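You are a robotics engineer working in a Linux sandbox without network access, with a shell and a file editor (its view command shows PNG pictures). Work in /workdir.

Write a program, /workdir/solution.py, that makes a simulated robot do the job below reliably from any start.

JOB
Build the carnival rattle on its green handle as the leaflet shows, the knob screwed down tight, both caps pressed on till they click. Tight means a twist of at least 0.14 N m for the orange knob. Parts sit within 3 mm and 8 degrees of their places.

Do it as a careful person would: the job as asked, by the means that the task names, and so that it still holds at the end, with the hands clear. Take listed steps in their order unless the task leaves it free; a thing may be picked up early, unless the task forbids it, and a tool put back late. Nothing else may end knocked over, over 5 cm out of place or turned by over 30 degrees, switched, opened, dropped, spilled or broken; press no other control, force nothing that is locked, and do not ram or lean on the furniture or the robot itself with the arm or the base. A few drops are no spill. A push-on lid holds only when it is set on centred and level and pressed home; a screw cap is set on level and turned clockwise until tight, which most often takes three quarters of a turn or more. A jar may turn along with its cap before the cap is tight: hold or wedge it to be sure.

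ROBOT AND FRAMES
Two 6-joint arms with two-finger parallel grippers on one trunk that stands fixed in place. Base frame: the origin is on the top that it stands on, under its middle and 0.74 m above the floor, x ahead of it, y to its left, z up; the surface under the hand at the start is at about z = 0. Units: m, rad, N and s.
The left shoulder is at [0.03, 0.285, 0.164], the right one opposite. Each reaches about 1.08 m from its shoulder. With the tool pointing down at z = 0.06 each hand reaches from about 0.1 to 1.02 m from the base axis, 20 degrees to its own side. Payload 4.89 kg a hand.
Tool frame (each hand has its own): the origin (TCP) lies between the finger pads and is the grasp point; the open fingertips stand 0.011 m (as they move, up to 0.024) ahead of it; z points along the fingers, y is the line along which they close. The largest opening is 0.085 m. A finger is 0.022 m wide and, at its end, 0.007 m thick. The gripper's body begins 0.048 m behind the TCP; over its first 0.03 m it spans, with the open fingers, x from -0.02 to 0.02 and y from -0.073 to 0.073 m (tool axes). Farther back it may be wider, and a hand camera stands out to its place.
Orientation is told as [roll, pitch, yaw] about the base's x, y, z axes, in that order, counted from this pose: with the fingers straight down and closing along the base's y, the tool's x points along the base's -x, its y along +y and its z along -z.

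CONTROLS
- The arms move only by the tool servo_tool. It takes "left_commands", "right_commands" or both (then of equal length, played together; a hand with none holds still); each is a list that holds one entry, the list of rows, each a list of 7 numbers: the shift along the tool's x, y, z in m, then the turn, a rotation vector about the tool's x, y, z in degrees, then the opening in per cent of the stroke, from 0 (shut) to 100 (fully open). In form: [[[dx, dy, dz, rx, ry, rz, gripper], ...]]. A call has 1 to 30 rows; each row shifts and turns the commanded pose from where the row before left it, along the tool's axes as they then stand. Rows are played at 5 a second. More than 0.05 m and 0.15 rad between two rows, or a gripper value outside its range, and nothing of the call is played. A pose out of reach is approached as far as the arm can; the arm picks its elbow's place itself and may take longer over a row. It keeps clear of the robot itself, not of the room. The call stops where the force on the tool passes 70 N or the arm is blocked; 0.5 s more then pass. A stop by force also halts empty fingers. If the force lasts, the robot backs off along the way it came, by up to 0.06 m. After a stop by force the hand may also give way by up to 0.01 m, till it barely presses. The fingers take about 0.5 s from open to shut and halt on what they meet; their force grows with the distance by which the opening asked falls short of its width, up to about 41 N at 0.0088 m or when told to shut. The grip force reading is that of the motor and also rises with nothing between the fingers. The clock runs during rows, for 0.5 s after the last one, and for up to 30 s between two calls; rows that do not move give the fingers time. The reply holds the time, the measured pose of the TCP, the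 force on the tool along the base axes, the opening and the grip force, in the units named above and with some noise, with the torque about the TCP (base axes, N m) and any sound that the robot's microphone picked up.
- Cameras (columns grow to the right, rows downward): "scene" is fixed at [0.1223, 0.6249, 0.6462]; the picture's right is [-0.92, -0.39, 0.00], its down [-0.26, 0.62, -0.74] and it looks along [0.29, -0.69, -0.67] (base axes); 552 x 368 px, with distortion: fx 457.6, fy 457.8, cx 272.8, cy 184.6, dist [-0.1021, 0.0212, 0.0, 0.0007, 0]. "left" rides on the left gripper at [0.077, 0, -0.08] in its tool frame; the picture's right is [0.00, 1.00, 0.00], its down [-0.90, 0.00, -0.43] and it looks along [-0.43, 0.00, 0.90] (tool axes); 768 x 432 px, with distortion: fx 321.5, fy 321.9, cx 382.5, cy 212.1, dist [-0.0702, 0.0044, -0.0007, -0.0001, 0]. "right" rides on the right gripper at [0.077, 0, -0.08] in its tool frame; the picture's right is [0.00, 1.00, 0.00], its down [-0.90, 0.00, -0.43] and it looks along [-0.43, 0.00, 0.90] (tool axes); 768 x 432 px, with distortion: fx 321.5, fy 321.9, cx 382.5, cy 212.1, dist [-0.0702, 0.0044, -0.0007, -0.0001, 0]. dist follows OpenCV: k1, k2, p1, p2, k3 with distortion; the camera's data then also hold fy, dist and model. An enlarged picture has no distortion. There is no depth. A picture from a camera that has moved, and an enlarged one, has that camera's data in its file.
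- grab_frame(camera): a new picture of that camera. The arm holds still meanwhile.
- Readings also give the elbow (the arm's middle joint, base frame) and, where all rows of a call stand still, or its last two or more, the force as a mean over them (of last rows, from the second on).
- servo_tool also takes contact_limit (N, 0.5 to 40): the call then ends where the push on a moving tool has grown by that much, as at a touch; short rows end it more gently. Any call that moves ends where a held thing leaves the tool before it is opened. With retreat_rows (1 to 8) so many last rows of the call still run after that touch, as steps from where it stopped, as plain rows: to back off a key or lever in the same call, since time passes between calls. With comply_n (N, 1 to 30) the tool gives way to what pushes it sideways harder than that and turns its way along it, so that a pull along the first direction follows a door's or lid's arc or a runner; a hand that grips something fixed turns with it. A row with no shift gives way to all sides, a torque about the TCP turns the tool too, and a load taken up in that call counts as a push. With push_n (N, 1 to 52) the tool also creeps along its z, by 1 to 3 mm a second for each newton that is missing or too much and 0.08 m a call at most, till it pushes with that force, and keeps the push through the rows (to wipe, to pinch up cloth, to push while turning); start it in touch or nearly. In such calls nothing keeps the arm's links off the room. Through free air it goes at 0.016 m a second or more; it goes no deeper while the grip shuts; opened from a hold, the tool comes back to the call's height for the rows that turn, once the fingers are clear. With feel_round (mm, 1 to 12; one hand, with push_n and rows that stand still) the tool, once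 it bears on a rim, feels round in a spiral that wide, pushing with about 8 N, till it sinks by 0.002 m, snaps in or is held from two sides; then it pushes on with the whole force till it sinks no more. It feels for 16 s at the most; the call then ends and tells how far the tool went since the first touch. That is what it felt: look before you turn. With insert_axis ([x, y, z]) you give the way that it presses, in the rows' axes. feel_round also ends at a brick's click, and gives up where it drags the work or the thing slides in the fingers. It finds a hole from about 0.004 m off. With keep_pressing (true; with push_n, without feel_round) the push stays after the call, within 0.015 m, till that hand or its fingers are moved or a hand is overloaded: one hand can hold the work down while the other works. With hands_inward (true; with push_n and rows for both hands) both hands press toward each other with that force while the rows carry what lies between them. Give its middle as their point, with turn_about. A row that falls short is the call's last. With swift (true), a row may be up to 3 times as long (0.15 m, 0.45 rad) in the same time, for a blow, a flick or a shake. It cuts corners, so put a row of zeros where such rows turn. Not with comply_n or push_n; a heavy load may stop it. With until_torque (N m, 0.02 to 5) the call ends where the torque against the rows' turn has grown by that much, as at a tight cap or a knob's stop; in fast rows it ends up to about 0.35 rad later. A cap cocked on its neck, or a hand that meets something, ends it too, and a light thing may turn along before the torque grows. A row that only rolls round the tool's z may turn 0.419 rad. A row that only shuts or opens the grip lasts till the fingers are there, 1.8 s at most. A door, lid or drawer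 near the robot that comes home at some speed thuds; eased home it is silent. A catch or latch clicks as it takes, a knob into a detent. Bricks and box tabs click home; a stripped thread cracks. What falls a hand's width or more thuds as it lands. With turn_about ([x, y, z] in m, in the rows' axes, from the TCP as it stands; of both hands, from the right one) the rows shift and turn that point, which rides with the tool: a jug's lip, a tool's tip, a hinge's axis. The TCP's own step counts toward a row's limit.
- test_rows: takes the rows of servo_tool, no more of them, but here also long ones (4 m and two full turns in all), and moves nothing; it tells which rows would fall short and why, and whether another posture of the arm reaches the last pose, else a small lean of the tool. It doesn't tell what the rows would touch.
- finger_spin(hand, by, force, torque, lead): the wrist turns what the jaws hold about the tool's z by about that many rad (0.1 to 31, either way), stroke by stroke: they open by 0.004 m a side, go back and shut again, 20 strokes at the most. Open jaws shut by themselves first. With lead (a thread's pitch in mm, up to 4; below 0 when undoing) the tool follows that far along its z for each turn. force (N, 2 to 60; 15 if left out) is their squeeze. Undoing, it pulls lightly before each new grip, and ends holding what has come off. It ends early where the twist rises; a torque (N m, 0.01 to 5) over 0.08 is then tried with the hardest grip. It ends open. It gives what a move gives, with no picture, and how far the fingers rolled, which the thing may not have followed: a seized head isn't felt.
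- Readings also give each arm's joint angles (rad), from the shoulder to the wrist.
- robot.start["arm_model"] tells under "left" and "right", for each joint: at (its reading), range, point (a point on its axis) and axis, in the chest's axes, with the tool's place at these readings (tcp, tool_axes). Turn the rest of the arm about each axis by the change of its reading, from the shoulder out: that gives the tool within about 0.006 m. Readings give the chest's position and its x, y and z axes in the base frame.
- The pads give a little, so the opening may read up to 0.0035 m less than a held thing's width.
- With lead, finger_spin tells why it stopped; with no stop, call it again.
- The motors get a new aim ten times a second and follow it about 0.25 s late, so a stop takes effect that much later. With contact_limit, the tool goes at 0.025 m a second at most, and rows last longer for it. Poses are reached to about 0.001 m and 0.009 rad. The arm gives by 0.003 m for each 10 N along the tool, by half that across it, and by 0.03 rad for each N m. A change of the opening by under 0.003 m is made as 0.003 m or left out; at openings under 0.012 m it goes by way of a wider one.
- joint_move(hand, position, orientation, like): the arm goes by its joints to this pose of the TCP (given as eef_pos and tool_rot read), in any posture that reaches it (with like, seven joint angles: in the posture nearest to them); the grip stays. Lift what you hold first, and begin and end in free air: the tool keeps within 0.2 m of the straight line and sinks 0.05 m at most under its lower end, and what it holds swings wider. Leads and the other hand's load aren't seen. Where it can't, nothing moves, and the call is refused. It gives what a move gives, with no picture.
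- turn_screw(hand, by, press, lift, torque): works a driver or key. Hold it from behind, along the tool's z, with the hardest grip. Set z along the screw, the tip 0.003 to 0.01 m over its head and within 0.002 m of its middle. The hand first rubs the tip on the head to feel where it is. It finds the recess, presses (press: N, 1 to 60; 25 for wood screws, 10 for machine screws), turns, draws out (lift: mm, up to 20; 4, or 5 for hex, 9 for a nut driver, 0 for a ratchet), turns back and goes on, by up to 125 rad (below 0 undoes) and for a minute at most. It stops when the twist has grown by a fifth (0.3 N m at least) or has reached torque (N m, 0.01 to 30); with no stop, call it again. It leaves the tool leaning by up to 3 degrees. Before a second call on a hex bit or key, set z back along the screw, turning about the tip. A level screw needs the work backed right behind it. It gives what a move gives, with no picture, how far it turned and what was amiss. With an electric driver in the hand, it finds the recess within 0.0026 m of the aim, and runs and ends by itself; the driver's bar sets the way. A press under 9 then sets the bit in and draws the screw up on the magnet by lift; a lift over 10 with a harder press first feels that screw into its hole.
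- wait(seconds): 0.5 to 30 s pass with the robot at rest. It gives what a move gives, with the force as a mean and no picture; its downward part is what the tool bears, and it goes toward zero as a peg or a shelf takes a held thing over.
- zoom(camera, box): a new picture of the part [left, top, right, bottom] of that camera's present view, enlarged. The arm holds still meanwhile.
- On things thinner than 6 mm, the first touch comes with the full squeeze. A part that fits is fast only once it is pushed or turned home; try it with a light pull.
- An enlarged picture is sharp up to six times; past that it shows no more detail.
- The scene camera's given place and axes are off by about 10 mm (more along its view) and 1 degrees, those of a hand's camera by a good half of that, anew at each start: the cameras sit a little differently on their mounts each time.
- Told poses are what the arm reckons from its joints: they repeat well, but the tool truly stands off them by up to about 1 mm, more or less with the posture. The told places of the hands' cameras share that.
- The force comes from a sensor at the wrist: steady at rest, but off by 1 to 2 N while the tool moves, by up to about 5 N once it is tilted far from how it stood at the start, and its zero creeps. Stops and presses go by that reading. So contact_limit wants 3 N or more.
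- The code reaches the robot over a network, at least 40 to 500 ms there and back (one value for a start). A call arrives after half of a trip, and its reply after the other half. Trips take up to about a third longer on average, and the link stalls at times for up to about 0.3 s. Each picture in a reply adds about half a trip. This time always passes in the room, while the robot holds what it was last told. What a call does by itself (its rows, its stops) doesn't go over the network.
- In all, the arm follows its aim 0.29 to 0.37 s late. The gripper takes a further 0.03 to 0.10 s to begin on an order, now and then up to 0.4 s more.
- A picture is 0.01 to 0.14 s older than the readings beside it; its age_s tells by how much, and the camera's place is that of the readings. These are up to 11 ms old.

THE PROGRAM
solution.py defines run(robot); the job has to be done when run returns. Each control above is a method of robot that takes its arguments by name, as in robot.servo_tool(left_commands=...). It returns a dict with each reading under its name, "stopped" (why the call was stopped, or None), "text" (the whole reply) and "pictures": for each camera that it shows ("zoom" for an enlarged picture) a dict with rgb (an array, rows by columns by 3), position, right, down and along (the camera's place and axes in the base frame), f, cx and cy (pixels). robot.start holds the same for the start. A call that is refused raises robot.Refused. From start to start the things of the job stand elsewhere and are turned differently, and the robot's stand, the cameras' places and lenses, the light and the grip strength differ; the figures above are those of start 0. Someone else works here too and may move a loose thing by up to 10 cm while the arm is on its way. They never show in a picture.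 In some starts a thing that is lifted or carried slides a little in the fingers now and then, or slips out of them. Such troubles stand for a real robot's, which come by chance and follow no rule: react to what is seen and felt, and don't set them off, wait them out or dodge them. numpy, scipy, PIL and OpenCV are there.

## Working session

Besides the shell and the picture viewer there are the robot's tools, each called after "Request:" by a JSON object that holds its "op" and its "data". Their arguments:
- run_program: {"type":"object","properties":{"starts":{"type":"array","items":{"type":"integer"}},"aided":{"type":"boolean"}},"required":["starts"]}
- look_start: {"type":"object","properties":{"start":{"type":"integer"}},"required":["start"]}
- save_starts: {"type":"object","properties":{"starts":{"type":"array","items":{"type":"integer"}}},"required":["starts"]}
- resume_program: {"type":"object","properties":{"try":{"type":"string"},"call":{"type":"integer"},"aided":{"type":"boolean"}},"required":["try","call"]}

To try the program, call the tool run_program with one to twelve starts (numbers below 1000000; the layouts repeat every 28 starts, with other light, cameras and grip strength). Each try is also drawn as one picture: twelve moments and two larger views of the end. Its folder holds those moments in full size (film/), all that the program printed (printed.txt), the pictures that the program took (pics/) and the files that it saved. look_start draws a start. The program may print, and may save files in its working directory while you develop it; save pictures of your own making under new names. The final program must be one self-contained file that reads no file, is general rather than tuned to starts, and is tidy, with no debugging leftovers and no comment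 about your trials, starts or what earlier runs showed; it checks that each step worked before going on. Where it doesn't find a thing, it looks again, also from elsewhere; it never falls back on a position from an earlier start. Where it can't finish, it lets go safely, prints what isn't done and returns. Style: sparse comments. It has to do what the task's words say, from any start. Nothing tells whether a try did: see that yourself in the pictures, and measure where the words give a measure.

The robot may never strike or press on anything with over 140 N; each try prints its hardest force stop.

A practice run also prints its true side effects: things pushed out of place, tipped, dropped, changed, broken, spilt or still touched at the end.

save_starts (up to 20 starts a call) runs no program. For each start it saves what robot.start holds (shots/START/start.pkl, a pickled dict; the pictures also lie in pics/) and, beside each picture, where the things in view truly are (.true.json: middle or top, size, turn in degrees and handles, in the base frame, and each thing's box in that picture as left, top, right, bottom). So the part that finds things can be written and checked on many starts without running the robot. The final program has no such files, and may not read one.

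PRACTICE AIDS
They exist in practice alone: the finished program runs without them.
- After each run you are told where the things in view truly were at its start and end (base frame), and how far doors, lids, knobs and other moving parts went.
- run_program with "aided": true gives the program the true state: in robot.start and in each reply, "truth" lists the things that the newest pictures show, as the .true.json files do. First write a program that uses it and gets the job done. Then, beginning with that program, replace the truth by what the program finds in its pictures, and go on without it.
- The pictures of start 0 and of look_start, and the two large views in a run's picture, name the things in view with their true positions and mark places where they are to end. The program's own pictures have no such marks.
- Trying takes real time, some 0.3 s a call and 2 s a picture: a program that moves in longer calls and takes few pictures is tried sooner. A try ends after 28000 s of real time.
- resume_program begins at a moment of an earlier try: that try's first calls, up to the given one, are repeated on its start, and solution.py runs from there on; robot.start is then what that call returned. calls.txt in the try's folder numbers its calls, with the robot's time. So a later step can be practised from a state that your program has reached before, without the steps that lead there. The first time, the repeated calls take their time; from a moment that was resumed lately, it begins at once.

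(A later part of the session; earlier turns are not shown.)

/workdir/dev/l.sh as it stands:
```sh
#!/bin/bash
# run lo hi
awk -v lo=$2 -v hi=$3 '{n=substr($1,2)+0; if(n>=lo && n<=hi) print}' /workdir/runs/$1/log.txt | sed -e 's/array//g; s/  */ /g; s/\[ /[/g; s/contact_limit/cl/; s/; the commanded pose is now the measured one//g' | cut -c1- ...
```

Request:
{"op": "run_program", "data": {"starts": [1,3,5,6,7,8,9,10,11,12,13,14]}}

```text
start 1: the program ran to its end; ended at 688 s after 316 calls; force stops 0; side effects: none; picture: runs/020_start1/film.png
truly, at the start (base frame, m): blue side plate middle [0.418, 0.272, 0.04], turned -90.0 degrees; yellow cog middle [0.352, 0.177, 0.023], turned -134.0 degrees; purple slotted block middle [0.306, 0.312, 0.023], turned 103.0 degrees; thin wooden tongue middle [0.418, 0.08, 0.026], turned -90.0 degrees; red checked side plate middle [0.418, -0.108, 0.022], turned -90.0 degrees; white washer middle [0.348, -0.055, 0.021], turned -90.0 degrees; orange knob middle [0.35, 0.097, 0.02], turned -142.0 degrees; pink cap middle [0.312, -0.014, 0.017], turned 174.0 degrees; pink cap middle [0.344, -0.017, 0.017], turned -61.0 degrees; rattle leaflet middle [0.604, 0.121, 0.133], turned -93.0 degrees; rattle handle middle [0.288, 0.135, 0.082], turned -90.0 degrees; rattle work board middle [0.343, 0.08, 0.05], turned -90.0 degrees
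truly, at the end (base frame, m): blue side plate middle [0.289, 0.077, 0.117], turned -90.0 degrees; yellow cog middle [0.288, 0.135, 0.114], turned 180.0 degrees; purple slotted block middle [0.289, 0.017, 0.114], turned -90.0 degrees; thin wooden tongue middle [0.289, 0.065, 0.113], turned -90.0 degrees; red checked side plate middle [0.289, 0.077, 0.129], turned -90.0 degrees; white washer middle [0.288, 0.135, 0.134], turned -134.0 degrees; orange knob middle [0.288, 0.135, 0.147], turned -30.0 degrees; pink cap middle [0.278, 0.015, 0.139], turned 143.0 degrees; pink cap middle [0.299, 0.015, 0.139], turned 6.0 degrees; red tape gun middle [0.187, -0.686, 0.029], turned 10.0 degrees; folded teal t-shirt middle [0.313, -0.455, 0.031], turned -89.0 degrees; carton leaflet middle [0.527, -0.97, 0.133], turned -90.0 degrees; brown carton left top flap middle [0.278, -0.86, 0.008], turned to 0.0 degrees (shut 90.0, open 0.0); folded teal t-shirt middle [0.323, -0.451, 0.01], turned -91.0 degrees
truly, parts that move: brown carton left top flap turns from 90 (shut) to 0 (open) degrees: 0 at the start, 0 to 0 on the way, 0 at the end
[316] end 688 s, cpu 38

start 3: the program ran to its end; ended at 853 s after 390 calls; force stops 0; side effects: none; picture: runs/020_start3/film.png
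truly, at the start (base frame, m): blue side plate middle [0.418, 0.122, 0.04], turned -90.0 degrees; yellow cog middle [0.29, 0.094, 0.023], turned -89.0 degrees; purple slotted block middle [0.348, 0.183, 0.023], turned 108.0 degrees; thin wooden tongue middle [0.418, -0.07, 0.026], turned -90.0 degrees; red checked side plate middle [0.418, -0.258, 0.022], turned -90.0 degrees; white washer middle [0.348, -0.205, 0.021], turned -90.0 degrees; orange knob middle [0.279, -0.104, 0.02], turned -10.0 degrees; pink cap middle [0.259, 0.045, 0.017], turned -109.0 degrees; pink cap middle [0.379, -0.027, 0.017], turned -173.0 degrees; teal painting t-shirt middle [0.57, -0.564, 0.036], its own corners (two of the hem, then the upper outer ends) [[0.649, -0.56, 0.005], [0.577, -0.568, 0.005], [0.521, -0.466, 0.005], [0.625, -0.641, 0.005]], the middle of its top edge [0.486, -0.541, 0.009], 20% lying open; shirt basket middle [0.573, -0.555, 0.045], turned 90.0 degrees; rattle leaflet middle [0.603, -0.056, 0.133], turned -86.0 degrees; rattle handle middle [0.288, -0.015, 0.082], turned -90.0 degrees
truly, at the end (base frame, m): blue side plate middle [0.288, -0.075, 0.117], turned -89.0 degrees; yellow cog middle [0.288, -0.016, 0.114], turned -90.0 degrees; purple slotted block middle [0.289, -0.135, 0.114], turned -90.0 degrees; thin wooden tongue middle [0.288, -0.088, 0.113], turned -90.0 degrees; red checked side plate middle [0.289, -0.074, 0.13], turned -89.0 degrees; white washer middle [0.288, -0.017, 0.135], turned -45.0 degrees; orange knob middle [0.288, -0.017, 0.147], turned -60.0 degrees; pink cap middle [0.3, -0.136, 0.139], turned -28.0 degrees; pink cap middle [0.279, -0.137, 0.14], turned -37.0 degrees; folded teal t-shirt middle [0.313, -0.605, 0.031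], turned -89.0 degrees; folded teal t-shirt middle [0.323, -0.601, 0.01], turned -91.0 degrees; teal painting t-shirt middle [0.57, -0.564, 0.036], its own corners (two of the hem, then the upper outer ends) [[0.649, -0.56, 0.005], [0.577, -0.568, 0.005], [0.521, -0.466, 0.005], [0.625, -0.641, 0.005]], the middle of its top edge [0.486, -0.541, 0.009], 20% lying open; shirt basket middle [0.573, -0.555, 0.045], turned 90.0 degrees; red tape gun middle [0.187, -0.836, 0.029], turned 10.0 degrees
[320] Trying again: the second cap did not click
[330] Trying again: the second cap did not click
[339] Trying again: the second cap did not click
[349] Trying again: the second cap did not click
[359] Trying again: the second cap did not click
[369] Trying again: the second cap did not click
[379] Trying again: the second cap did not click
[389] Trying again: the second cap did not click
[389] Giving up (too many tries). Not fitted: second cap
[390] end 853 s, cpu 31

start 5: the program ran to its end; ended at 719 s after 340 calls; force stops 0; side effects: none; picture: runs/020_start5/film.png
truly, at the start (base frame, m): blue side plate middle [0.368, 0.122, 0.04], turned -90.0 degrees; yellow cog middle [0.299, -0.005, 0.023], turned 30.0 degrees; purple slotted block middle [0.329, 0.244, 0.019], turned 49.0 degrees; thin wooden tongue middle [0.368, -0.07, 0.026], turned -90.0 degrees; red checked side plate middle [0.368, -0.258, 0.022], turned -90.0 degrees; white washer middle [0.298, -0.205, 0.021], turned -90.0 degrees; orange knob middle [0.317, -0.063, 0.02], turned -154.0 degrees; pink cap middle [0.212, -0.194, 0.017], turned -179.0 degrees; rattle leaflet middle [0.566, 0.012, 0.133], turned -85.0 degrees
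truly, at the end (base frame, m): blue side plate middle [0.239, -0.072, 0.117], turned -90.0 degrees; yellow cog middle [0.238, -0.014, 0.114], turned 91.0 degrees; purple slotted block middle [0.239, -0.132, 0.114], turned -90.0 degrees; thin wooden tongue middle [0.239, -0.085, 0.113], turned -90.0 degrees; red checked side plate middle [0.239, -0.072, 0.129], turned -89.0 degrees; white washer middle [0.238, -0.014, 0.135], turned -135.0 degrees; orange knob middle [0.238, -0.014, 0.147], turned 120.0 degrees; pink cap middle [0.249, -0.134, 0.139], turned 90.0 degrees; pink cap middle [0.228, -0.134, 0.139], turned 111.0 degrees; teal painting t-shirt middle [0.52, -0.564, 0.036], its own corners (two of the hem, then the upper outer ends) [[0.599, -0.56, 0.005], [0.527, -0.568, 0.005], [0.471, -0.466, 0.005], [0.575, -0.641, 0.005]], the middle of its top edge [0.436, -0.541, 0.009], 20% lying open; shirt basket middle [0.523, -0.555, 0.045], turned 90.0 degrees; folded teal t-shirt middle [0.263, -0.605, 0.031], turned -89.0 degrees; folded teal t-shirt middle [0.273, -0.601, 0.01], turned -91.0 degrees
[317] Trying again: the second cap did not go on
[340] end 719 s, cpu 38

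start 6: the program ran to its end; ended at 1052 s after 1247 calls; force stops 0; side effects: none; picture: runs/020_start6/film.png
truly, at the start (base frame, m): blue side plate middle [0.318, 0.122, 0.04], turned -90.0 degrees; yellow cog middle [0.199, 0.081, 0.023], turned -122.0 degrees; thin wooden tongue middle [0.318, -0.07, 0.026], turned -90.0 degrees; red checked side plate middle [0.318, -0.258, 0.022], turned -90.0 degrees; white washer middle [0.248, -0.205, 0.021], turned -90.0 degrees; orange knob middle [0.154, -0.272, 0.02], turned 106.0 degrees; pink cap middle [0.249, 0.087, 0.017], turned 155.0 degrees; pink cap middle [0.286, -0.1, 0.017], turned -166.0 degrees; rattle leaflet middle [0.509, -0.159, 0.133], turned -83.0 degrees; teal painting t-shirt middle [0.47, -0.564, 0.036], its own corners (two of the hem, then the upper outer ends) [[0.549, -0.56, 0.005], [0.477, -0.568, 0.005], [0.421, -0.466, 0.005], [0.525, -0.641, 0.005]], the middle of its top edge [0.386, -0.541, 0.009], 20% lying open; shirt basket middle [0.473, -0.555, 0.045], turned 90.0 degrees
truly, at the end (base frame, m): blue side plate middle [0.188, -0.072, 0.117], turned -90.0 degrees; yellow cog middle [0.188, -0.015, 0.114], turned -91.0 degrees; purple slotted block middle [0.189, -0.132, 0.114], turned -89.0 degrees; red checked side plate middle [0.189, -0.073, 0.129], turned -90.0 degrees; white washer middle [0.188, -0.015, 0.134], turned -45.0 degrees; orange knob middle [0.154, -0.272, 0.02], turned 106.0 degrees; pink cap middle [0.249, 0.087, 0.017], turned 155.0 degrees; pink cap middle [0.286, -0.1, 0.017], turned -166.0 degrees; teal painting t-shirt middle [0.47, -0.564, 0.036], its own corners (two of the hem, then the upper outer ends) [[0.549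, -0.56, 0.005], [0.477, -0.568, 0.005], [0.421, -0.466, 0.005], [0.525, -0.641, 0.005]], the middle of its top edge [0.386, -0.541, 0.009], 20% lying open; shirt basket middle [0.473, -0.555, 0.045], turned 90.0 degrees; folded teal t-shirt middle [0.213, -0.605, 0.031], turned -89.0 degrees; folded teal t-shirt middle [0.223, -0.601, 0.01], turned -91.0 degrees
[145] Trying again: the tongue did not go on
[343] Trying again: there is no way to take the knob
[472] Trying again: there is no way to take the knob
[601] Trying again: there is no way to take the knob
[730] Trying again: there is no way to take the knob
[859] Trying again: there is no way to take the knob
[988] Trying again: there is no way to take the knob
[1117] Trying again: there is no way to take the knob
[1246] Trying again: there is no way to take the knob
[1246] Giving up (too many tries). Not fitted: knob, first cap, second cap
[1247] end 1052 s, cpu 60

start 7: the program ran to its end; ended at 704 s after 328 calls; force stops 0; side effects: none; picture: runs/020_start7/film.png
truly, at the start (base frame, m): blue side plate middle [0.418, 0.172, 0.04], turned -90.0 degrees; yellow cog middle [0.275, 0.175, 0.023], turned 123.0 degrees; purple slotted block middle [0.46, -0.014, 0.023], turned 11.0 degrees; thin wooden tongue middle [0.418, -0.02, 0.026], turned -90.0 degrees; red checked side plate middle [0.418, -0.208, 0.022], turned -90.0 degrees; white washer middle [0.348, -0.155, 0.021], turned -90.0 degrees; orange knob middle [0.271, -0.117, 0.02], turned 168.0 degrees; pink cap middle [0.313, -0.208, 0.017], turned -56.0 degrees; pink cap middle [0.295, -0.176, 0.017], turned -14.0 degrees; rattle leaflet middle [0.611, -0.115, 0.133], turned -87.0 degrees; rattle handle middle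 [0.288, 0.035, 0.082], turned -90.0 degrees; rattle work board middle [0.343, -0.02, 0.05], turned -90.0 degrees; teal painting t-shirt middle [0.57, -0.514, 0.036], its own corners (two of the hem, then the upper outer ends) [[0.649, -0.51, 0.005], [0.577, -0.518, 0.005], [0.521, -0.416, 0.005], [0.625, -0.591, 0.005]], the middle of its top edge [0.486, -0.491, 0.009], 20% lying open; shirt basket middle [0.573, -0.505, 0.045], turned 90.0 degrees
truly, at the end (base frame, m): blue side plate middle [0.289, -0.023, 0.117], turned -90.0 degrees; yellow cog middle [0.288, 0.035, 0.114], turned 90.0 degrees; purple slotted block middle [0.289, -0.082, 0.114], turned -90.0 degrees; thin wooden tongue middle [0.289, -0.035, 0.113], turned -90.0 degrees; red checked side plate middle [0.288, -0.023, 0.129], turned -90.0 degrees; white washer middle [0.288, 0.035, 0.134], turned -139.0 degrees; orange knob middle [0.288, 0.035, 0.147], turned 121.0 degrees; pink cap middle [0.299, -0.084, 0.139], turned -92.0 degrees; pink cap middle [0.278, -0.085, 0.139], turned -44.0 degrees; folded teal t-shirt middle [0.313, -0.555, 0.031], turned -89.0 degrees; folded teal t-shirt middle [0.323, -0.551, 0.01], turned -91.0 degrees; teal painting t-shirt middle [0.57, -0.514, 0.036], its own corners (two of the hem, then the upper outer ends) [[0.649, -0.51, 0.005], [0.577, -0.518, 0.005], [0.521, -0.416, 0.005], [0.625, -0.591, 0.005]], the middle of its top edge [0.486, -0.491, 0.009], 20% lying open; red tape gun middle [0.187, -0.786, 0.029], turned 10.0 degrees; shirt basket middle [0.573, -0.505, 0.045], turned 90.0 degrees
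[328] end 704 s, cpu 26

start 8: the program ran to its end; ended at 861 s after 397 calls; force stops 0; side effects: none; picture: runs/020_start8/film.png
truly, at the start (base frame, m): blue side plate middle [0.368, 0.172, 0.04], turned -90.0 degrees; purple slotted block middle [0.232, 0.201, 0.023], turned 69.0 degrees; thin wooden tongue middle [0.368, -0.02, 0.026], turned -90.0 degrees; red checked side plate middle [0.368, -0.208, 0.022], turned -90.0 degrees; white washer middle [0.298, -0.155, 0.021], turned -90.0 degrees; orange knob middle [0.24, -0.149, 0.02], turned -124.0 degrees; pink cap middle [0.304, 0.026, 0.017], turned -122.0 degrees; pink cap middle [0.317, -0.036, 0.017], turned 10.0 degrees; rattle leaflet middle [0.585, -0.045, 0.133], turned -90.0 degrees; teal painting t-shirt middle [0.52, -0.514, 0.036], its own corners (two of the hem, then the upper outer ends) [[0.599, -0.51, 0.005], [0.527, -0.518, 0.005], [0.471, -0.416, 0.005], [0.575, -0.591, 0.005]], the middle of its top edge [0.436, -0.491, 0.009], 20% lying open; shirt basket middle [0.523, -0.505, 0.045], turned 90.0 degrees
truly, at the end (base frame, m): blue side plate middle [0.239, -0.022, 0.117], turned -90.0 degrees; yellow cog middle [0.239, 0.036, 0.114], turned 90.0 degrees; purple slotted block middle [0.239, -0.082, 0.114], turned -90.0 degrees; thin wooden tongue middle [0.239, -0.035, 0.113], turned -90.0 degrees; red checked side plate middle [0.239, -0.022, 0.13], turned -90.0 degrees; white washer middle [0.239, 0.036, 0.135], turned -47.0 degrees; orange knob middle [0.238, 0.036, 0.147], turned -150.0 degrees; pink cap middle [0.25, -0.084, 0.139], turned 141.0 degrees; pink cap middle [0.229, -0.083, 0.14], turned -126.0 degrees; teal painting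 t-shirt middle [0.52, -0.514, 0.036], its own corners (two of the hem, then the upper outer ends) [[0.599, -0.51, 0.005], [0.527, -0.518, 0.005], [0.471, -0.416, 0.005], [0.575, -0.591, 0.005]], the middle of its top edge [0.436, -0.491, 0.009], 20% lying open; folded teal t-shirt middle [0.263, -0.555, 0.031], turned -89.0 degrees; shirt basket middle [0.523, -0.505, 0.045], turned 90.0 degrees; folded teal t-shirt middle [0.273, -0.551, 0.01], turned -91.0 degrees; red tape gun middle [0.137, -0.786, 0.029], turned 10.0 degrees
[220] Trying again: the knob is no longer where it was
[327] Trying again: the second cap did not click
[337] Trying again: the second cap did not click
[346] Trying again: the second cap did not click
[355] Trying again: the second cap did not click
[366] Trying again: the second cap did not click
[376] Trying again: the second cap did not click
[386] Trying again: the second cap did not click
[396] Trying again: the second cap did not click
[396] Giving up (too many tries). Not fitted: second cap
[397] end 861 s, cpu 36

start 9: the program ran to its end; ended at 734 s after 387 calls; force stops 0; side effects: none; picture: runs/020_start9/film.png
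truly, at the start (base frame, m): blue side plate middle [0.418, 0.172, 0.04], turned -90.0 degrees; yellow cog middle [0.268, -0.022, 0.023], turned -46.0 degrees; purple slotted block middle [0.331, 0.243, 0.023], turned 159.0 degrees; thin wooden tongue middle [0.418, -0.02, 0.026], turned -90.0 degrees; red checked side plate middle [0.418, -0.208, 0.022], turned -90.0 degrees; white washer middle [0.348, -0.155, 0.021], turned -90.0 degrees; orange knob middle [0.339, -0.015, 0.02], turned 139.0 degrees; pink cap middle [0.365, -0.124, 0.017], turned 166.0 degrees; pink cap middle [0.393, -0.035, 0.017], turned -147.0 degrees; rattle leaflet middle [0.616, -0.093, 0.133], turned -90.0 degrees; rattle work board middle [0.343, -0.02, 0.05], turned -90.0 degrees; rattle handle middle [0.288, 0.035, 0.082], turned -90.0 degrees
truly, at the end (base frame, m): blue side plate middle [0.289, -0.022, 0.117], turned -90.0 degrees; yellow cog middle [0.289, 0.036, 0.114], turned 179.0 degrees; purple slotted block middle [0.289, -0.082, 0.114], turned -90.0 degrees; thin wooden tongue middle [0.289, -0.034, 0.113], turned -90.0 degrees; red checked side plate middle [0.289, -0.022, 0.13], turned -90.0 degrees; white washer middle [0.289, 0.036, 0.135], turned -138.0 degrees; orange knob middle [0.289, 0.037, 0.147], turned 180.0 degrees; pink cap middle [0.3, -0.084, 0.139], turned -164.0 degrees; pink cap middle [0.279, -0.084, 0.14], turned 138.0 degrees; folded teal t-shirt middle [0.313, -0.555, 0.031], turned -89.0 degrees; folded teal t-shirt middle [0.323, -0.551, 0.01], turned -91.0 degrees; teal painting t-shirt middle [0.57, -0.514, 0.036], its own corners (two of the hem, then the upper outer ends) [[0.649, -0.51, 0.005], [0.577, -0.518, 0.005], [0.521, -0.416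, 0.005], [0.625, -0.591, 0.005]], the middle of its top edge [0.486, -0.491, 0.009], 20% lying open; red tape gun middle [0.187, -0.786, 0.029], turned 10.0 degrees; shirt basket middle [0.573, -0.505, 0.045], turned 90.0 degrees
[320] Trying again: the second cap did not click
[330] Trying again: the second cap did not click
[340] Trying again: the second cap did not click
[349] Trying again: the second cap did not click
[359] Trying again: the second cap did not click
[368] Trying again: the second cap did not click
[377] Trying again: the second cap did not click
[386] Trying again: the second cap did not click
[386] Giving up (too many tries). Not fitted: second cap
[387] end 734 s, cpu 31

start 10: the program ran to its end; ended at 655 s after 331 calls; force stops 0; side effects: none; picture: runs/020_start10/film.png
truly, at the start (base frame, m): blue side plate middle [0.418, 0.172, 0.04], turned -90.0 degrees; yellow cog middle [0.254, 0.14, 0.023], turned 23.0 degrees; purple slotted block middle [0.243, 0.225, 0.023], turned 35.0 degrees; thin wooden tongue middle [0.418, -0.02, 0.026], turned -90.0 degrees; red checked side plate middle [0.418, -0.208, 0.022], turned -90.0 degrees; white washer middle [0.348, -0.155, 0.021], turned -90.0 degrees; orange knob middle [0.302, -0.138, 0.02], turned 174.0 degrees; pink cap middle [0.254, -0.119, 0.017], turned -54.0 degrees; pink cap middle [0.258, -0.156, 0.017], turned 35.0 degrees; rattle leaflet middle [0.628, -0.076, 0.133], turned -89.0 degrees; rattle handle middle [0.288, 0.035, 0.082], turned -90.0 degrees; rattle work board middle [0.343, -0.02, 0.05], turned -90.0 degrees; teal painting t-shirt middle [0.57, -0.514, 0.036], its own corners (two of the hem, then the upper outer ends) [[0.649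, -0.51, 0.005], [0.577, -0.518, 0.005], [0.521, -0.416, 0.005], [0.625, -0.591, 0.005]], the middle of its top edge [0.486, -0.491, 0.009], 20% lying open; shirt basket middle [0.573, -0.505, 0.045], turned 90.0 degrees
truly, at the end (base frame, m): blue side plate middle [0.289, -0.022, 0.117], turned -90.0 degrees; yellow cog middle [0.288, 0.035, 0.114], turned 0.0 degrees; purple slotted block middle [0.289, -0.082, 0.114], turned -90.0 degrees; thin wooden tongue middle [0.289, -0.034, 0.113], turned -90.0 degrees; red checked side plate middle [0.289, -0.023, 0.129], turned -89.0 degrees; white washer middle [0.288, 0.035, 0.134], turned -20.0 degrees; orange knob middle [0.288, 0.035, 0.147], turned 148.0 degrees; pink cap middle [0.278, -0.084, 0.139], turned -85.0 degrees; pink cap middle [0.299, -0.084, 0.139], turned 20.0 degrees; folded teal t-shirt middle [0.313, -0.555, 0.031], turned -89.0 degrees; folded teal t-shirt middle [0.323, -0.551, 0.01], turned -91.0 degrees; teal painting t-shirt middle [0.57, -0.514, 0.036], its own corners (two of the hem, then the upper outer ends) [[0.649, -0.51, 0.005], [0.577, -0.518, 0.005], [0.521, -0.416, 0.005], [0.625, -0.591, 0.005]], the middle of its top edge [0.486, -0.491, 0.009], 20% lying open; red tape gun middle [0.187, -0.786, 0.029], turned 10.0 degrees; shirt basket middle [0.573, -0.505, 0.045], turned 90.0 degrees
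[80] Trying again: the blue plate did not go on
[331] end 654 s, cpu 30

start 11: the program ran to its end; ended at 717 s after 351 calls; force stops 0; side effects: none; picture: runs/020_start11/film.png
truly, at the start (base frame, m): blue side plate middle [0.418, 0.172, 0.04], turned -90.0 degrees; yellow cog middle [0.262, 0.121, 0.023], turned 108.0 degrees; purple slotted block middle [0.315, 0.22, 0.023], turned 37.0 degrees; thin wooden tongue middle [0.418, -0.02, 0.026], turned -90.0 degrees; red checked side plate middle [0.418, -0.208, 0.022], turned -90.0 degrees; white washer middle [0.348, -0.155, 0.021], turned -90.0 degrees; orange knob middle [0.376, -0.047, 0.02], turned -104.0 degrees; pink cap middle [0.275, -0.109, 0.017], turned -119.0 degrees; pink cap middle [0.301, -0.159, 0.017], turned -177.0 degrees; rattle leaflet middle [0.604, 0.075, 0.133], turned -95.0 degrees; rattle handle middle [0.288, 0.035, 0.082], turned -90.0 degrees; rattle work board middle [0.343, -0.02, 0.05], turned -90.0 degrees
truly, at the end (base frame, m): blue side plate middle [0.288, -0.022, 0.117], turned -90.0 degrees; yellow cog middle [0.288, 0.035, 0.114], turned 89.0 degrees; purple slotted block middle [0.288, -0.082, 0.114], turned -90.0 degrees; thin wooden tongue middle [0.288, -0.035, 0.113], turned -90.0 degrees; red checked side plate middle [0.288, -0.023, 0.129], turned -90.0 degrees; white washer middle [0.288, 0.035, 0.134], turned -45.0 degrees; orange knob middle [0.288, 0.036, 0.147], turned 149.0 degrees; pink cap middle [0.299, -0.084, 0.139], turned -164.0 degrees; pink cap middle [0.278, -0.084, 0.139], turned 160.0 degrees; folded teal t-shirt middle [0.313, -0.555, 0.031], turned -89.0 degrees; folded teal t-shirt middle [0.323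, -0.551, 0.01], turned -91.0 degrees; teal painting t-shirt middle [0.57, -0.514, 0.036], its own corners (two of the hem, then the upper outer ends) [[0.649, -0.51, 0.005], [0.577, -0.518, 0.005], [0.521, -0.416, 0.005], [0.625, -0.591, 0.005]], the middle of its top edge [0.486, -0.491, 0.009], 20% lying open; shirt basket middle [0.573, -0.505, 0.045], turned 90.0 degrees; red tape gun middle [0.187, -0.786, 0.029], turned 10.0 degrees
[123] Trying again: the block is no longer where it was
[351] end 717 s, cpu 35

start 12: the program ran to its end; ended at 631 s after 304 calls; force stops 0; side effects: none; picture: runs/020_start12/film.png
truly, at the start (base frame, m): blue side plate middle [0.418, 0.272, 0.04], turned -90.0 degrees; yellow cog middle [0.365, 0.118, 0.023], turned -2.0 degrees; purple slotted block middle [0.285, 0.354, 0.023], turned -107.0 degrees; thin wooden tongue middle [0.418, 0.08, 0.026], turned -90.0 degrees; red checked side plate middle [0.418, -0.108, 0.022], turned -90.0 degrees; white washer middle [0.348, -0.055, 0.021], turned -90.0 degrees; orange knob middle [0.332, 0.046, 0.02], turned -103.0 degrees; pink cap middle [0.301, 0.224, 0.017], turned 94.0 degrees; pink cap middle [0.253, 0.215, 0.017], turned 35.0 degrees; rattle handle middle [0.288, 0.135, 0.082], turned -90.0 degrees; rattle work board middle [0.343, 0.08, 0.05], turned -90.0 degrees; rattle leaflet middle [0.599, 0.159, 0.133], turned -91.0 degrees
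truly, at the end (base frame, m): blue side plate middle [0.288, 0.076, 0.117], turned -89.0 degrees; yellow cog middle [0.288, 0.134, 0.114], turned 88.0 degrees; purple slotted block middle [0.289, 0.016, 0.114], turned -89.0 degrees; thin wooden tongue middle [0.289, 0.065, 0.113], turned -89.0 degrees; red checked side plate middle [0.288, 0.076, 0.13], turned -90.0 degrees; white washer middle [0.288, 0.134, 0.135], turned -44.0 degrees; orange knob middle [0.288, 0.134, 0.147], turned 30.0 degrees; pink cap middle [0.278, 0.014, 0.139], turned 124.0 degrees; pink cap middle [0.299, 0.014, 0.139], turned 43.0 degrees; red tape gun middle [0.187, -0.686, 0.029], turned 10.0 degrees; carton leaflet middle [0.527, -0.97, 0.133], turned -90.0 degrees; folded teal t-shirt middle [0.313, -0.455, 0.031], turned -89.0 degrees; brown carton left top flap middle [0.278, -0.86, 0.008], turned to 0.0 degrees (shut 90.0, open 0.0); folded teal t-shirt middle [0.323, -0.451, 0.01], turned -91.0 degrees
truly, parts that move: brown carton left top flap turns from 90 (shut) to 0 (open) degrees: 0 at the start, 0 to 0 on the way, 0 at the end
[304] end 631 s, cpu 27

start 13: the program ran to its end; ended at 798 s after 382 calls; force stops 0; side effects: none; picture: runs/020_start13/film.png
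truly, at the start (base frame, m): blue side plate middle [0.418, 0.222, 0.04], turned -90.0 degrees; yellow cog middle [0.295, 0.168, 0.023], turned -132.0 degrees; purple slotted block middle [0.313, 0.294, 0.023], turned 109.0 degrees; thin wooden tongue middle [0.418, 0.03, 0.026], turned -90.0 degrees; red checked side plate middle [0.418, -0.158, 0.022], turned -90.0 degrees; white washer middle [0.348, -0.105, 0.021], turned -90.0 degrees; orange knob middle [0.273, 0.017, 0.02], turned -106.0 degrees; rattle leaflet middle [0.616, 0.066, 0.133], turned -89.0 degrees; rattle work board middle [0.343, 0.03, 0.05], turned -90.0 degrees; rattle handle middle [0.288, 0.085, 0.082], turned -90.0 degrees
truly, at the end (base frame, m): blue side plate middle [0.289, 0.028, 0.117], turned -90.0 degrees; yellow cog middle [0.288, 0.085, 0.114], turned -89.0 degrees; purple slotted block middle [0.289, -0.032, 0.114], turned -90.0 degrees; thin wooden tongue middle [0.289, 0.015, 0.113], turned -90.0 degrees; red checked side plate middle [0.289, 0.028, 0.129], turned -89.0 degrees; white washer middle [0.288, 0.086, 0.134], turned -135.0 degrees; orange knob middle [0.288, 0.086, 0.147], turned -60.0 degrees; pink cap middle [0.279, -0.034, 0.139], turned 172.0 degrees; pink cap middle [0.3, -0.034, 0.139], turned -126.0 degrees; folded teal t-shirt middle [0.313, -0.505, 0.031], turned -89.0 degrees; red tape gun middle [0.187, -0.736, 0.029], turned 10.0 degrees; folded teal t-shirt middle [0.323, -0.501, 0.01], turned -91.0 degrees; teal painting t-shirt middle [0.57, -0.464, 0.036], its own corners (two of the hem, then the upper outer ends) [[0.649, -0.46, 0.005], [0.577, -0.468, 0.005], [0.521, -0.366, 0.005], [0.625, -0.541, 0.005]], the middle of its top edge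 [0.486, -0.441, 0.009], 20% lying open; shirt basket middle [0.573, -0.455, 0.045], turned 90.0 degrees
[42] Trying again: the knob is no longer where it was
[382] end 798 s, cpu 42

start 14: the program ran to its end; ended at 729 s after 355 calls; force stops 0; side effects: none; picture: runs/020_start14/film.png
truly, at the start (base frame, m): blue side plate middle [0.418, 0.172, 0.04], turned -90.0 degrees; yellow cog middle [0.258, 0.087, 0.023], turned -117.0 degrees; purple slotted block middle [0.236, 0.193, 0.023], turned 58.0 degrees; thin wooden tongue middle [0.418, -0.02, 0.026], turned -90.0 degrees; red checked side plate middle [0.418, -0.208, 0.022], turned -90.0 degrees; white washer middle [0.348, -0.155, 0.021], turned -90.0 degrees; orange knob middle [0.378, -0.054, 0.02], turned 4.0 degrees; pink cap middle [0.333, 0.043, 0.017], turned -89.0 degrees; pink cap middle [0.264, -0.132, 0.017], turned -74.0 degrees; rattle leaflet middle [0.61, -0.009, 0.133], turned -83.0 degrees; teal painting t-shirt middle [0.57, -0.514, 0.036], its own corners (two of the hem, then the upper outer ends) [[0.649, -0.509, 0.005], [0.577, -0.518, 0.005], [0.521, -0.416, 0.005], [0.625, -0.591, 0.005]], the middle of its top edge [0.486, -0.491, 0.009], 20% lying open; shirt basket middle [0.573, -0.505, 0.045], turned 90.0 degrees; rattle handle middle [0.288, 0.035, 0.082], turned -90.0 degrees
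truly, at the end (base frame, m): blue side plate middle [0.288, -0.023, 0.117], turned -90.0 degrees; yellow cog middle [0.288, 0.035, 0.114], turned -89.0 degrees; purple slotted block middle [0.289, -0.083, 0.114], turned -90.0 degrees; thin wooden tongue middle [0.289, -0.035, 0.113], turned -90.0 degrees; red checked side plate middle [0.288, -0.023, 0.129], turned -90.0 degrees; white washer middle [0.288, 0.035, 0.134], turned -22.0 degrees; orange knob middle [0.288, 0.035, 0.147], turned -119.0 degrees; pink cap middle [0.278, -0.085, 0.139], turned 61.0 degrees; pink cap middle [0.299, -0.085, 0.139], turned -79.0 degrees; folded teal t-shirt middle [0.313, -0.555, 0.031], turned -89.0 degrees; folded teal t-shirt middle [0.323, -0.551, 0.01], turned -91.0 degrees; teal painting t-shirt middle [0.57, -0.514, 0.036], its own corners (two of the hem, then the upper outer ends) [[0.649, -0.509, 0.005], [0.577, -0.518, 0.005], [0.521, -0.416, 0.005], [0.625, -0.591, 0.005]], the middle of its top edge [0.486, -0.491, 0.009], 20% lying open; red tape gun middle [0.187, -0.786, 0.029], turned 10.0 degrees; shirt basket middle [0.573, -0.505, 0.045], turned 90.0 degrees
[210] Trying again: the place for the checked plate is not seen as it should be
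[215] Trying again: the place for the checked plate is not seen as it should be
[355] end 729 s, cpu 35
```

```bash
cd /workdir; dev/l.sh 020_start3 270 332 230
```

```text
[270 618s] fit 270 set_on:first cap/measure_hold 0.88 139 (([119.11, 10.46, 191.24]), ([-0.07, 0.2 , 0.29]))
[270 618s] held [-0.08 0.06 21.88] axis [-10.08 -0.25]
[271 620s] servo l 3 p [296.3 -133.3 170.2] r [-0.1 -10. -29.2] F [-0.7 0.4 0.3] M [-0.07 -0.08 0. ] w 0.0131 
[272 622s] servo l 4 p [295.3 -133.3 170.5] r [-0.3 -10.3 -28.8] F [-0.5 0.3 0.4] M [-0.03 -0.06 0.03] w 0.0131 
[273 624s] servo l 6 {'cl': 8} p [295.6 -133.5 161.7] r [-0.3 -10.2 -28.8] F [-1.3 1.2 2.7] M [-0.03 -0.06 0.02] w 0.0131 
[274 625s] servo l 2 {'cl': 8} p [295.6 -133.6 161.7] r [-0.3 -10.3 -28.8] F [-1.1 0.8 3. ] M [-0.06 -0.1 0.02] w 0.0131 
[275 627s] servo l 2 {'cl': 8} p [295.6 -133.6 161.6] r [-0.3 -10.3 -28.8] F [-0.9 1.4 5. ] M [-0.06 -0.06 0.02] w 0.0131 
[275 627s] >>> release
[276 628s] servo l 2 p [295.6 -133.6 161.7] r [-0.3 -10.3 -28.8] F [-0.4 0.3 0.4] M [-0.06 -0.05 0.01] w 0.0208 
[277 631s] servo l 6 p [292.8 -131.1 179. ] r [-0.3 -10.3 -28.8] F [-0.7 0. -0.5] M [-0.02 -0.1 0.02] w 0.0208 
[278 632s] servo l 4 p [285.1 -127.4 229. ] r [-0.3 -10.3 -28.8] F [-0.4 0.1 -0.2] M [-0.05 -0.06 0.01] w 0.0208 
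[278 632s] >> confirm:first cap
[278 632s] >>> study:first cap
[279 635s] servo l 7 p [340.9 -12. 213.6] r [0. 22.1 -0.3] F [2.4 -1.1 1.3] M [0.12 0.25 -0.08] w 0.0851 
[281 637s] servo l 5 p [270.8 -133.1 213.4] r [0.1 22.3 0. ] F [2.4 -0.6 1.2] M [0.06 0.26 -0.06] w 0.0851 
[282 637s] fit 280 confirm:first cap/study:first cap 0.9 147 (([120.99, 12.37, 138.84]), ([0.15, -0.46, 0.8 ]))
[282 637s] fit 282 confirm:first cap/study:first cap 0.9 146 (([120.99, 12.37, 138.84]), ([0.15, -0.46, 0.8 ]))
[282 637s] study first cap (([120.81, 12.07, 138.84]), ([0.1, -0.5, 0.8]), 0)
[282 637s] >> press_home:first cap
[283 641s] servo l 14 p [301.1 -135.4 177.1] r [-0.3 0.1 -90. ] F [0.8 -0.3 0.9] M [0. 0.11 0.01] w 0.0 
[284 644s] servo l 12 {'cl': 5} p [301.1 -135.8 168.8] r [-0.3 0.1 -90. ] F [0.6 -0.2 2.6] M [-0.01 0.07 0.02] w 0.0 stopped in row 12 (left hand): the force on the tool changed by as much as was asked; the commanded pose now lies
[285 647s] servo l 6 {'push_n': 20} p [301.5 -135.8 167. ] r [-0.1 -0.1 -90. ] F [-1.2 1.5 20.6] M [0.12 0.07 0. ] w 0.0 heard: snap
[286 648s] servo l 4 {'push_n': 3} p [301.2 -135.8 167.5] r [-0.3 0.1 -90. ] F [-0.2 0.2 3.8] M [0.04 0.07 0. ] w 0.0 
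[287 650s] servo l 3 p [301.1 -135.7 208.3] r [-0.3 0.1 -90. ] F [0.3 -0.2 0. ] M [-0.01 0.04 0. ] w 0.0 
[287 650s] > fit:second cap
[287 650s] >> plan:second cap
[288 650s] plan left cost 0.88 heading/lean [(-150, 0), (-14, 0)] tilt 0 bite 7.0 open 10
[288 650s] >> grasp:second cap
[289 655s] servo l 10 p [379.4 -25.5 209. ] r [0. 0.1 -150.1] F [0. -0.3 1. ] M [0.03 -0.02 -0.02] w 0.0227 
[290 660s] servo l 22 {'cl': 8} p [379.3 -26.3 107.9] r [0. 0. -150.] F [0.2 0. 1.1] M [-0.01 0.02 0.04] w 0.0227 
[291 663s] servo l 10 {'cl': 6} p [379.3 -26.3 63.9] r [0. 0. -150.] F [0.2 -0.1 1.1] M [-0.02 0.05 0. ] w 0.0227 
[291 663s] >>> glance:second cap
[292 663s] fit 292 grasp:second cap/glance:second cap 0.99 147 (([12.21, 91.36, 17.25]), ([-0.05, 0.05, 89.68]))
[292 663s] glance second cap (([12.21, 91.36, 17.25]), ([-0.1, 0. , 89.7]), 0)
[293 666s] servo l 10 {'cl': 6} p [379.2 -26.3 37.8] r [0. 0. -150.] F [0.2 -0.3 1.2] M [0.03 0.01 0.02] w 0.0227 
[294 668s] servo l 2 p [379.1 -26.3 37.9] r [0. 0. -150.] F [0.3 -0.2 1.4] M [0.02 0.02 0.01] w 0.0131 
[295 670s] servo l 5 p [378.8 -26. 57.7] r [0. 0. -150.] F [0.2 -0.5 0.5] M [0.05 0.03 -0.02] w 0.0131 
[296 671s] servo l 4 p [379.9 -26. 107.8] r [0. 0. -150.] F [0. -0.1 0.8] M [0. 0.01 -0.02] w 0.0131 
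[297 673s] servo l 4 p [379.8 -26.2 211.9] r [0. 0. -150.] F [0.1 -0.1 0.1] M [0. 0.01 -0.01] w 0.0131 
[297 673s] >> set_on:second cap
[297 673s] >>> sight_guide:second cap:blue plate
[298 678s] servo l 19 p [278.6 -135.8 211.8] r [-0.1 0.1 -14.3] F [0.7 -0.4 0.6] M [0.04 0.1 0. ] w 0.0131 
[299 678s] fit 299 set_on:second cap/sight_guide:second cap:blue plate 0.52 68 (([58.9 , 0.78, 99.26]), ([0.07, 0.18, 0.38]))
[299 678s] >>> measure_hold
[300 678s] fit 300 set_on:second cap/measure_hold 0.89 131 (([120.9 , -9.53, 191.96]), ([0.46, -0.19, 0.36]))
[300 678s] held [-0.45 0.06 19.82] axis [0.6 -0.04]
[301 680s] servo l 3 p [279.1 -136.4 168.5] r [0.2 0.5 -14.3] F [0.9 -0.8 0.8] M [0.07 0.13 0. ] w 0.0131 
[302 682s] servo l 4 p [279.2 -136.2 168.4] r [-0.1 0.8 -14.3] F [0.8 -0.5 0.8] M [0.06 0.11 0.01] w 0.0131 
[303 684s] servo l 6 {'cl': 8} p [278.9 -136.3 159.8] r [-0.1 0.8 -14.2] F [0. -0.4 1.2] M [0.08 0.04 0.02] w 0.0131 
[304 685s] servo l 2 {'cl': 8} p [278.9 -136.3 159.6] r [-0.2 0.8 -14.2] F [0. -0.1 3.9] M [0.02 0.06 0.02] w 0.0131 
[304 685s] >>> release
[305 687s] servo l 2 p [278.9 -136.2 158.5] r [-0.2 0.8 -14.2] F [0.8 -0.6 1.2] M [0.05 0.11 0.02] w 0.0208 heard: snap
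[306 689s] servo l 5 p [278.9 -136. 178.4] r [-0.1 0.8 -14.2] F [-0.2 -0.3 0.7] M [0.03 -0.05 0. ] w 0.0208 
[307 690s] servo l 4 p [279.8 -135.4 228.7] r [-0.2 0.8 -14.2] F [0.5 -0.3 0.7] M [0.03 0.06 -0.03] w 0.0208 
[307 690s] >> confirm:second cap
[307 690s] >>> study:second cap
[308 692s] servo l 5 p [405.4 -48.6 214.1] r [0. 21.9 -0.1] F [2.3 -0.6 1.6] M [0.02 0.19 -0.07] w 0.0851 
[310 695s] servo l 6 p [271.2 -183.5 213.5] r [0.1 21.8 -0.1] F [2.4 -0.8 1.7] M [0.08 0.21 -0.07] w 0.0851 
[311 695s] fit 309 confirm:second cap/study:second cap 0.9 147 (([121.53, -8.79, 139.49]), ([0.04, -0.24, 1.39]))
[311 695s] fit 311 confirm:second cap/study:second cap 0.9 147 (([121.53, -8.79, 139.49]), ([0.04, -0.24, 1.39]))
[311 695s] study second cap (([121.21, -9.11, 139.49]), ([0. , -0.2, 1.4]), 0)
[311 695s] >> press_home:second cap
[312 699s] servo l 14 p [279.1 -136. 177.2] r [0.1 -0.1 -89.8] F [0.5 -0.4 0.8] M [0.03 0.07 0.02] w 0.0 
[313 702s] servo l 11 {'cl': 5} p [279.1 -136.2 168.7] r [0.1 -0.1 -89.8] F [-0.4 0.5 4.9] M [0.04 0.03 0.01] w 0.0 
[314 704s] servo l 6 {'push_n': 20} p [279.2 -136.7 168.3] r [0.2 -0.2 -89.8] F [-2.5 3.5 19.3] M [0.14 0.09 0.01] w 0.0 
[315 706s] servo l 4 {'push_n': 3} p [279.1 -136.6 168.8] r [0.1 -0.1 -89.8] F [-0.1 0.3 3.7] M [0.06 0.08 0.01] w 0.0 
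[316 708s] servo l 6 {'push_n': 35} p [279. -136.8 168.1] r [0.4 -0.4 -89.8] F [-3.3 5. 34.3] M [0.16 0.1 0.02] w 0.0 
[317 710s] servo l 4 {'push_n': 3} p [278.9 -136.8 168.8] r [0.1 -0.1 -89.8] F [-0.4 0.9 4.3] M [0.04 0.02 0.01] w 0.0 
[318 712s] servo l 6 {'push_n': 50} p [279. -137.2 168. ] r [0.5 -0.5 -89.8] F [-5.2 8. 50.1] M [0.23 0.12 0.02] w 0.0 
[319 713s] servo l 4 {'push_n': 3} p [278.7 -136.7 168.9] r [0.1 -0.1 -89.8] F [0.1 0.6 4. ] M [0.04 0.06 0.01] w 0.0 
[320 715s] servo l 3 p [278.9 -136.3 207.6] r [0.1 -0.1 -89.8] F [0.3 -0.2 0.9] M [0.02 0.03 -0.01] w 0.0 
[320 715s] TROUBLE the second cap did not click
[320 715s] PRINT Trying again: the second cap did not click
[320 715s] > fit:second cap
[320 715s] >> press_home:second cap
[321 716s] servo l 4 p [279.5 -135.9 176.6] r [0.1 -0.1 -89.8] F [0.3 -0.7 1.1] M [0.08 0.05 0.02] w 0.0 
[322 720s] servo l 11 {'cl': 5} p [279.4 -135.7 168.8] r [0.1 -0.1 -89.8] F [0. -0.1 3.7] M [0. 0.01 0.01] w 0.0 
[323 721s] servo l 3 {'cl': 5} p [279.4 -135.8 168.8] r [0.1 -0.1 -89.8] F [-0.2 0.8 6.7] M [-0.03 0.04 0.01] w 0.0 
[324 723s] servo l 6 {'push_n': 20} p [279.6 -136.2 168.4] r [0.2 -0.2 -89.8] F [-1.9 3.2 19.9] M [0.05 0.11 0.01] w 0.0 
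[325 725s] servo l 4 {'push_n': 3} p [279.4 -136. 168.8] r [0.1 -0.1 -89.8] F [0.1 0.4 4.3] M [0.01 0.06 0.01] w 0.0 
[326 727s] servo l 6 {'push_n': 35} p [279.6 -136.5 168.1] r [0.4 -0.4 -89.8] F [-2.3 4.2 33.3] M [0.15 0.14 0.01] w 0.0 
[327 729s] servo l 4 {'push_n': 3} p [279.5 -136.1 169. ] r [0.1 -0.1 -89.8] F [0.1 0.3 4.7] M [0.01 0.06 0.01] w 0.0 
[328 731s] servo l 6 {'push_n': 50} p [279.5 -136.7 168. ] r [0.5 -0.5 -89.8] F [-4.2 6.8 48.4] M [0.22 0.15 0.01] w 0.0 
[329 732s] servo l 4 {'push_n': 3} p [279.4 -135.8 168.9] r [0.1 -0.1 -89.8] F [0.3 0.1 4.4] M [0.02 0.03 0.02] w 0.0 
[330 734s] servo l 3 p [279.3 -136. 207.7] r [0.1 -0.1 -89.8] F [0.1 -0.4 0.8] M [0.05 0.03 -0.03] w 0.0 
[330 734s] TROUBLE the second cap did not click
[330 734s] PRINT Trying again: the second cap did not click
[330 734s] > fit:second cap
[330 734s] >> press_home:second cap
[331 736s] servo l 4 p [279.4 -136.2 177.1] r [-0.2 0.3 -90.3] F [0.4 -0.4 1.2] M [0.04 0.04 0. ] w 0.0 
[332 739s] servo l 11 {'cl': 5} p [279.4 -135.9 168.8] r [-0.2 0.3 -90.3] F [0.7 0.2 5.6] M [0.04 0.16 -0.01] w 0.0 
```

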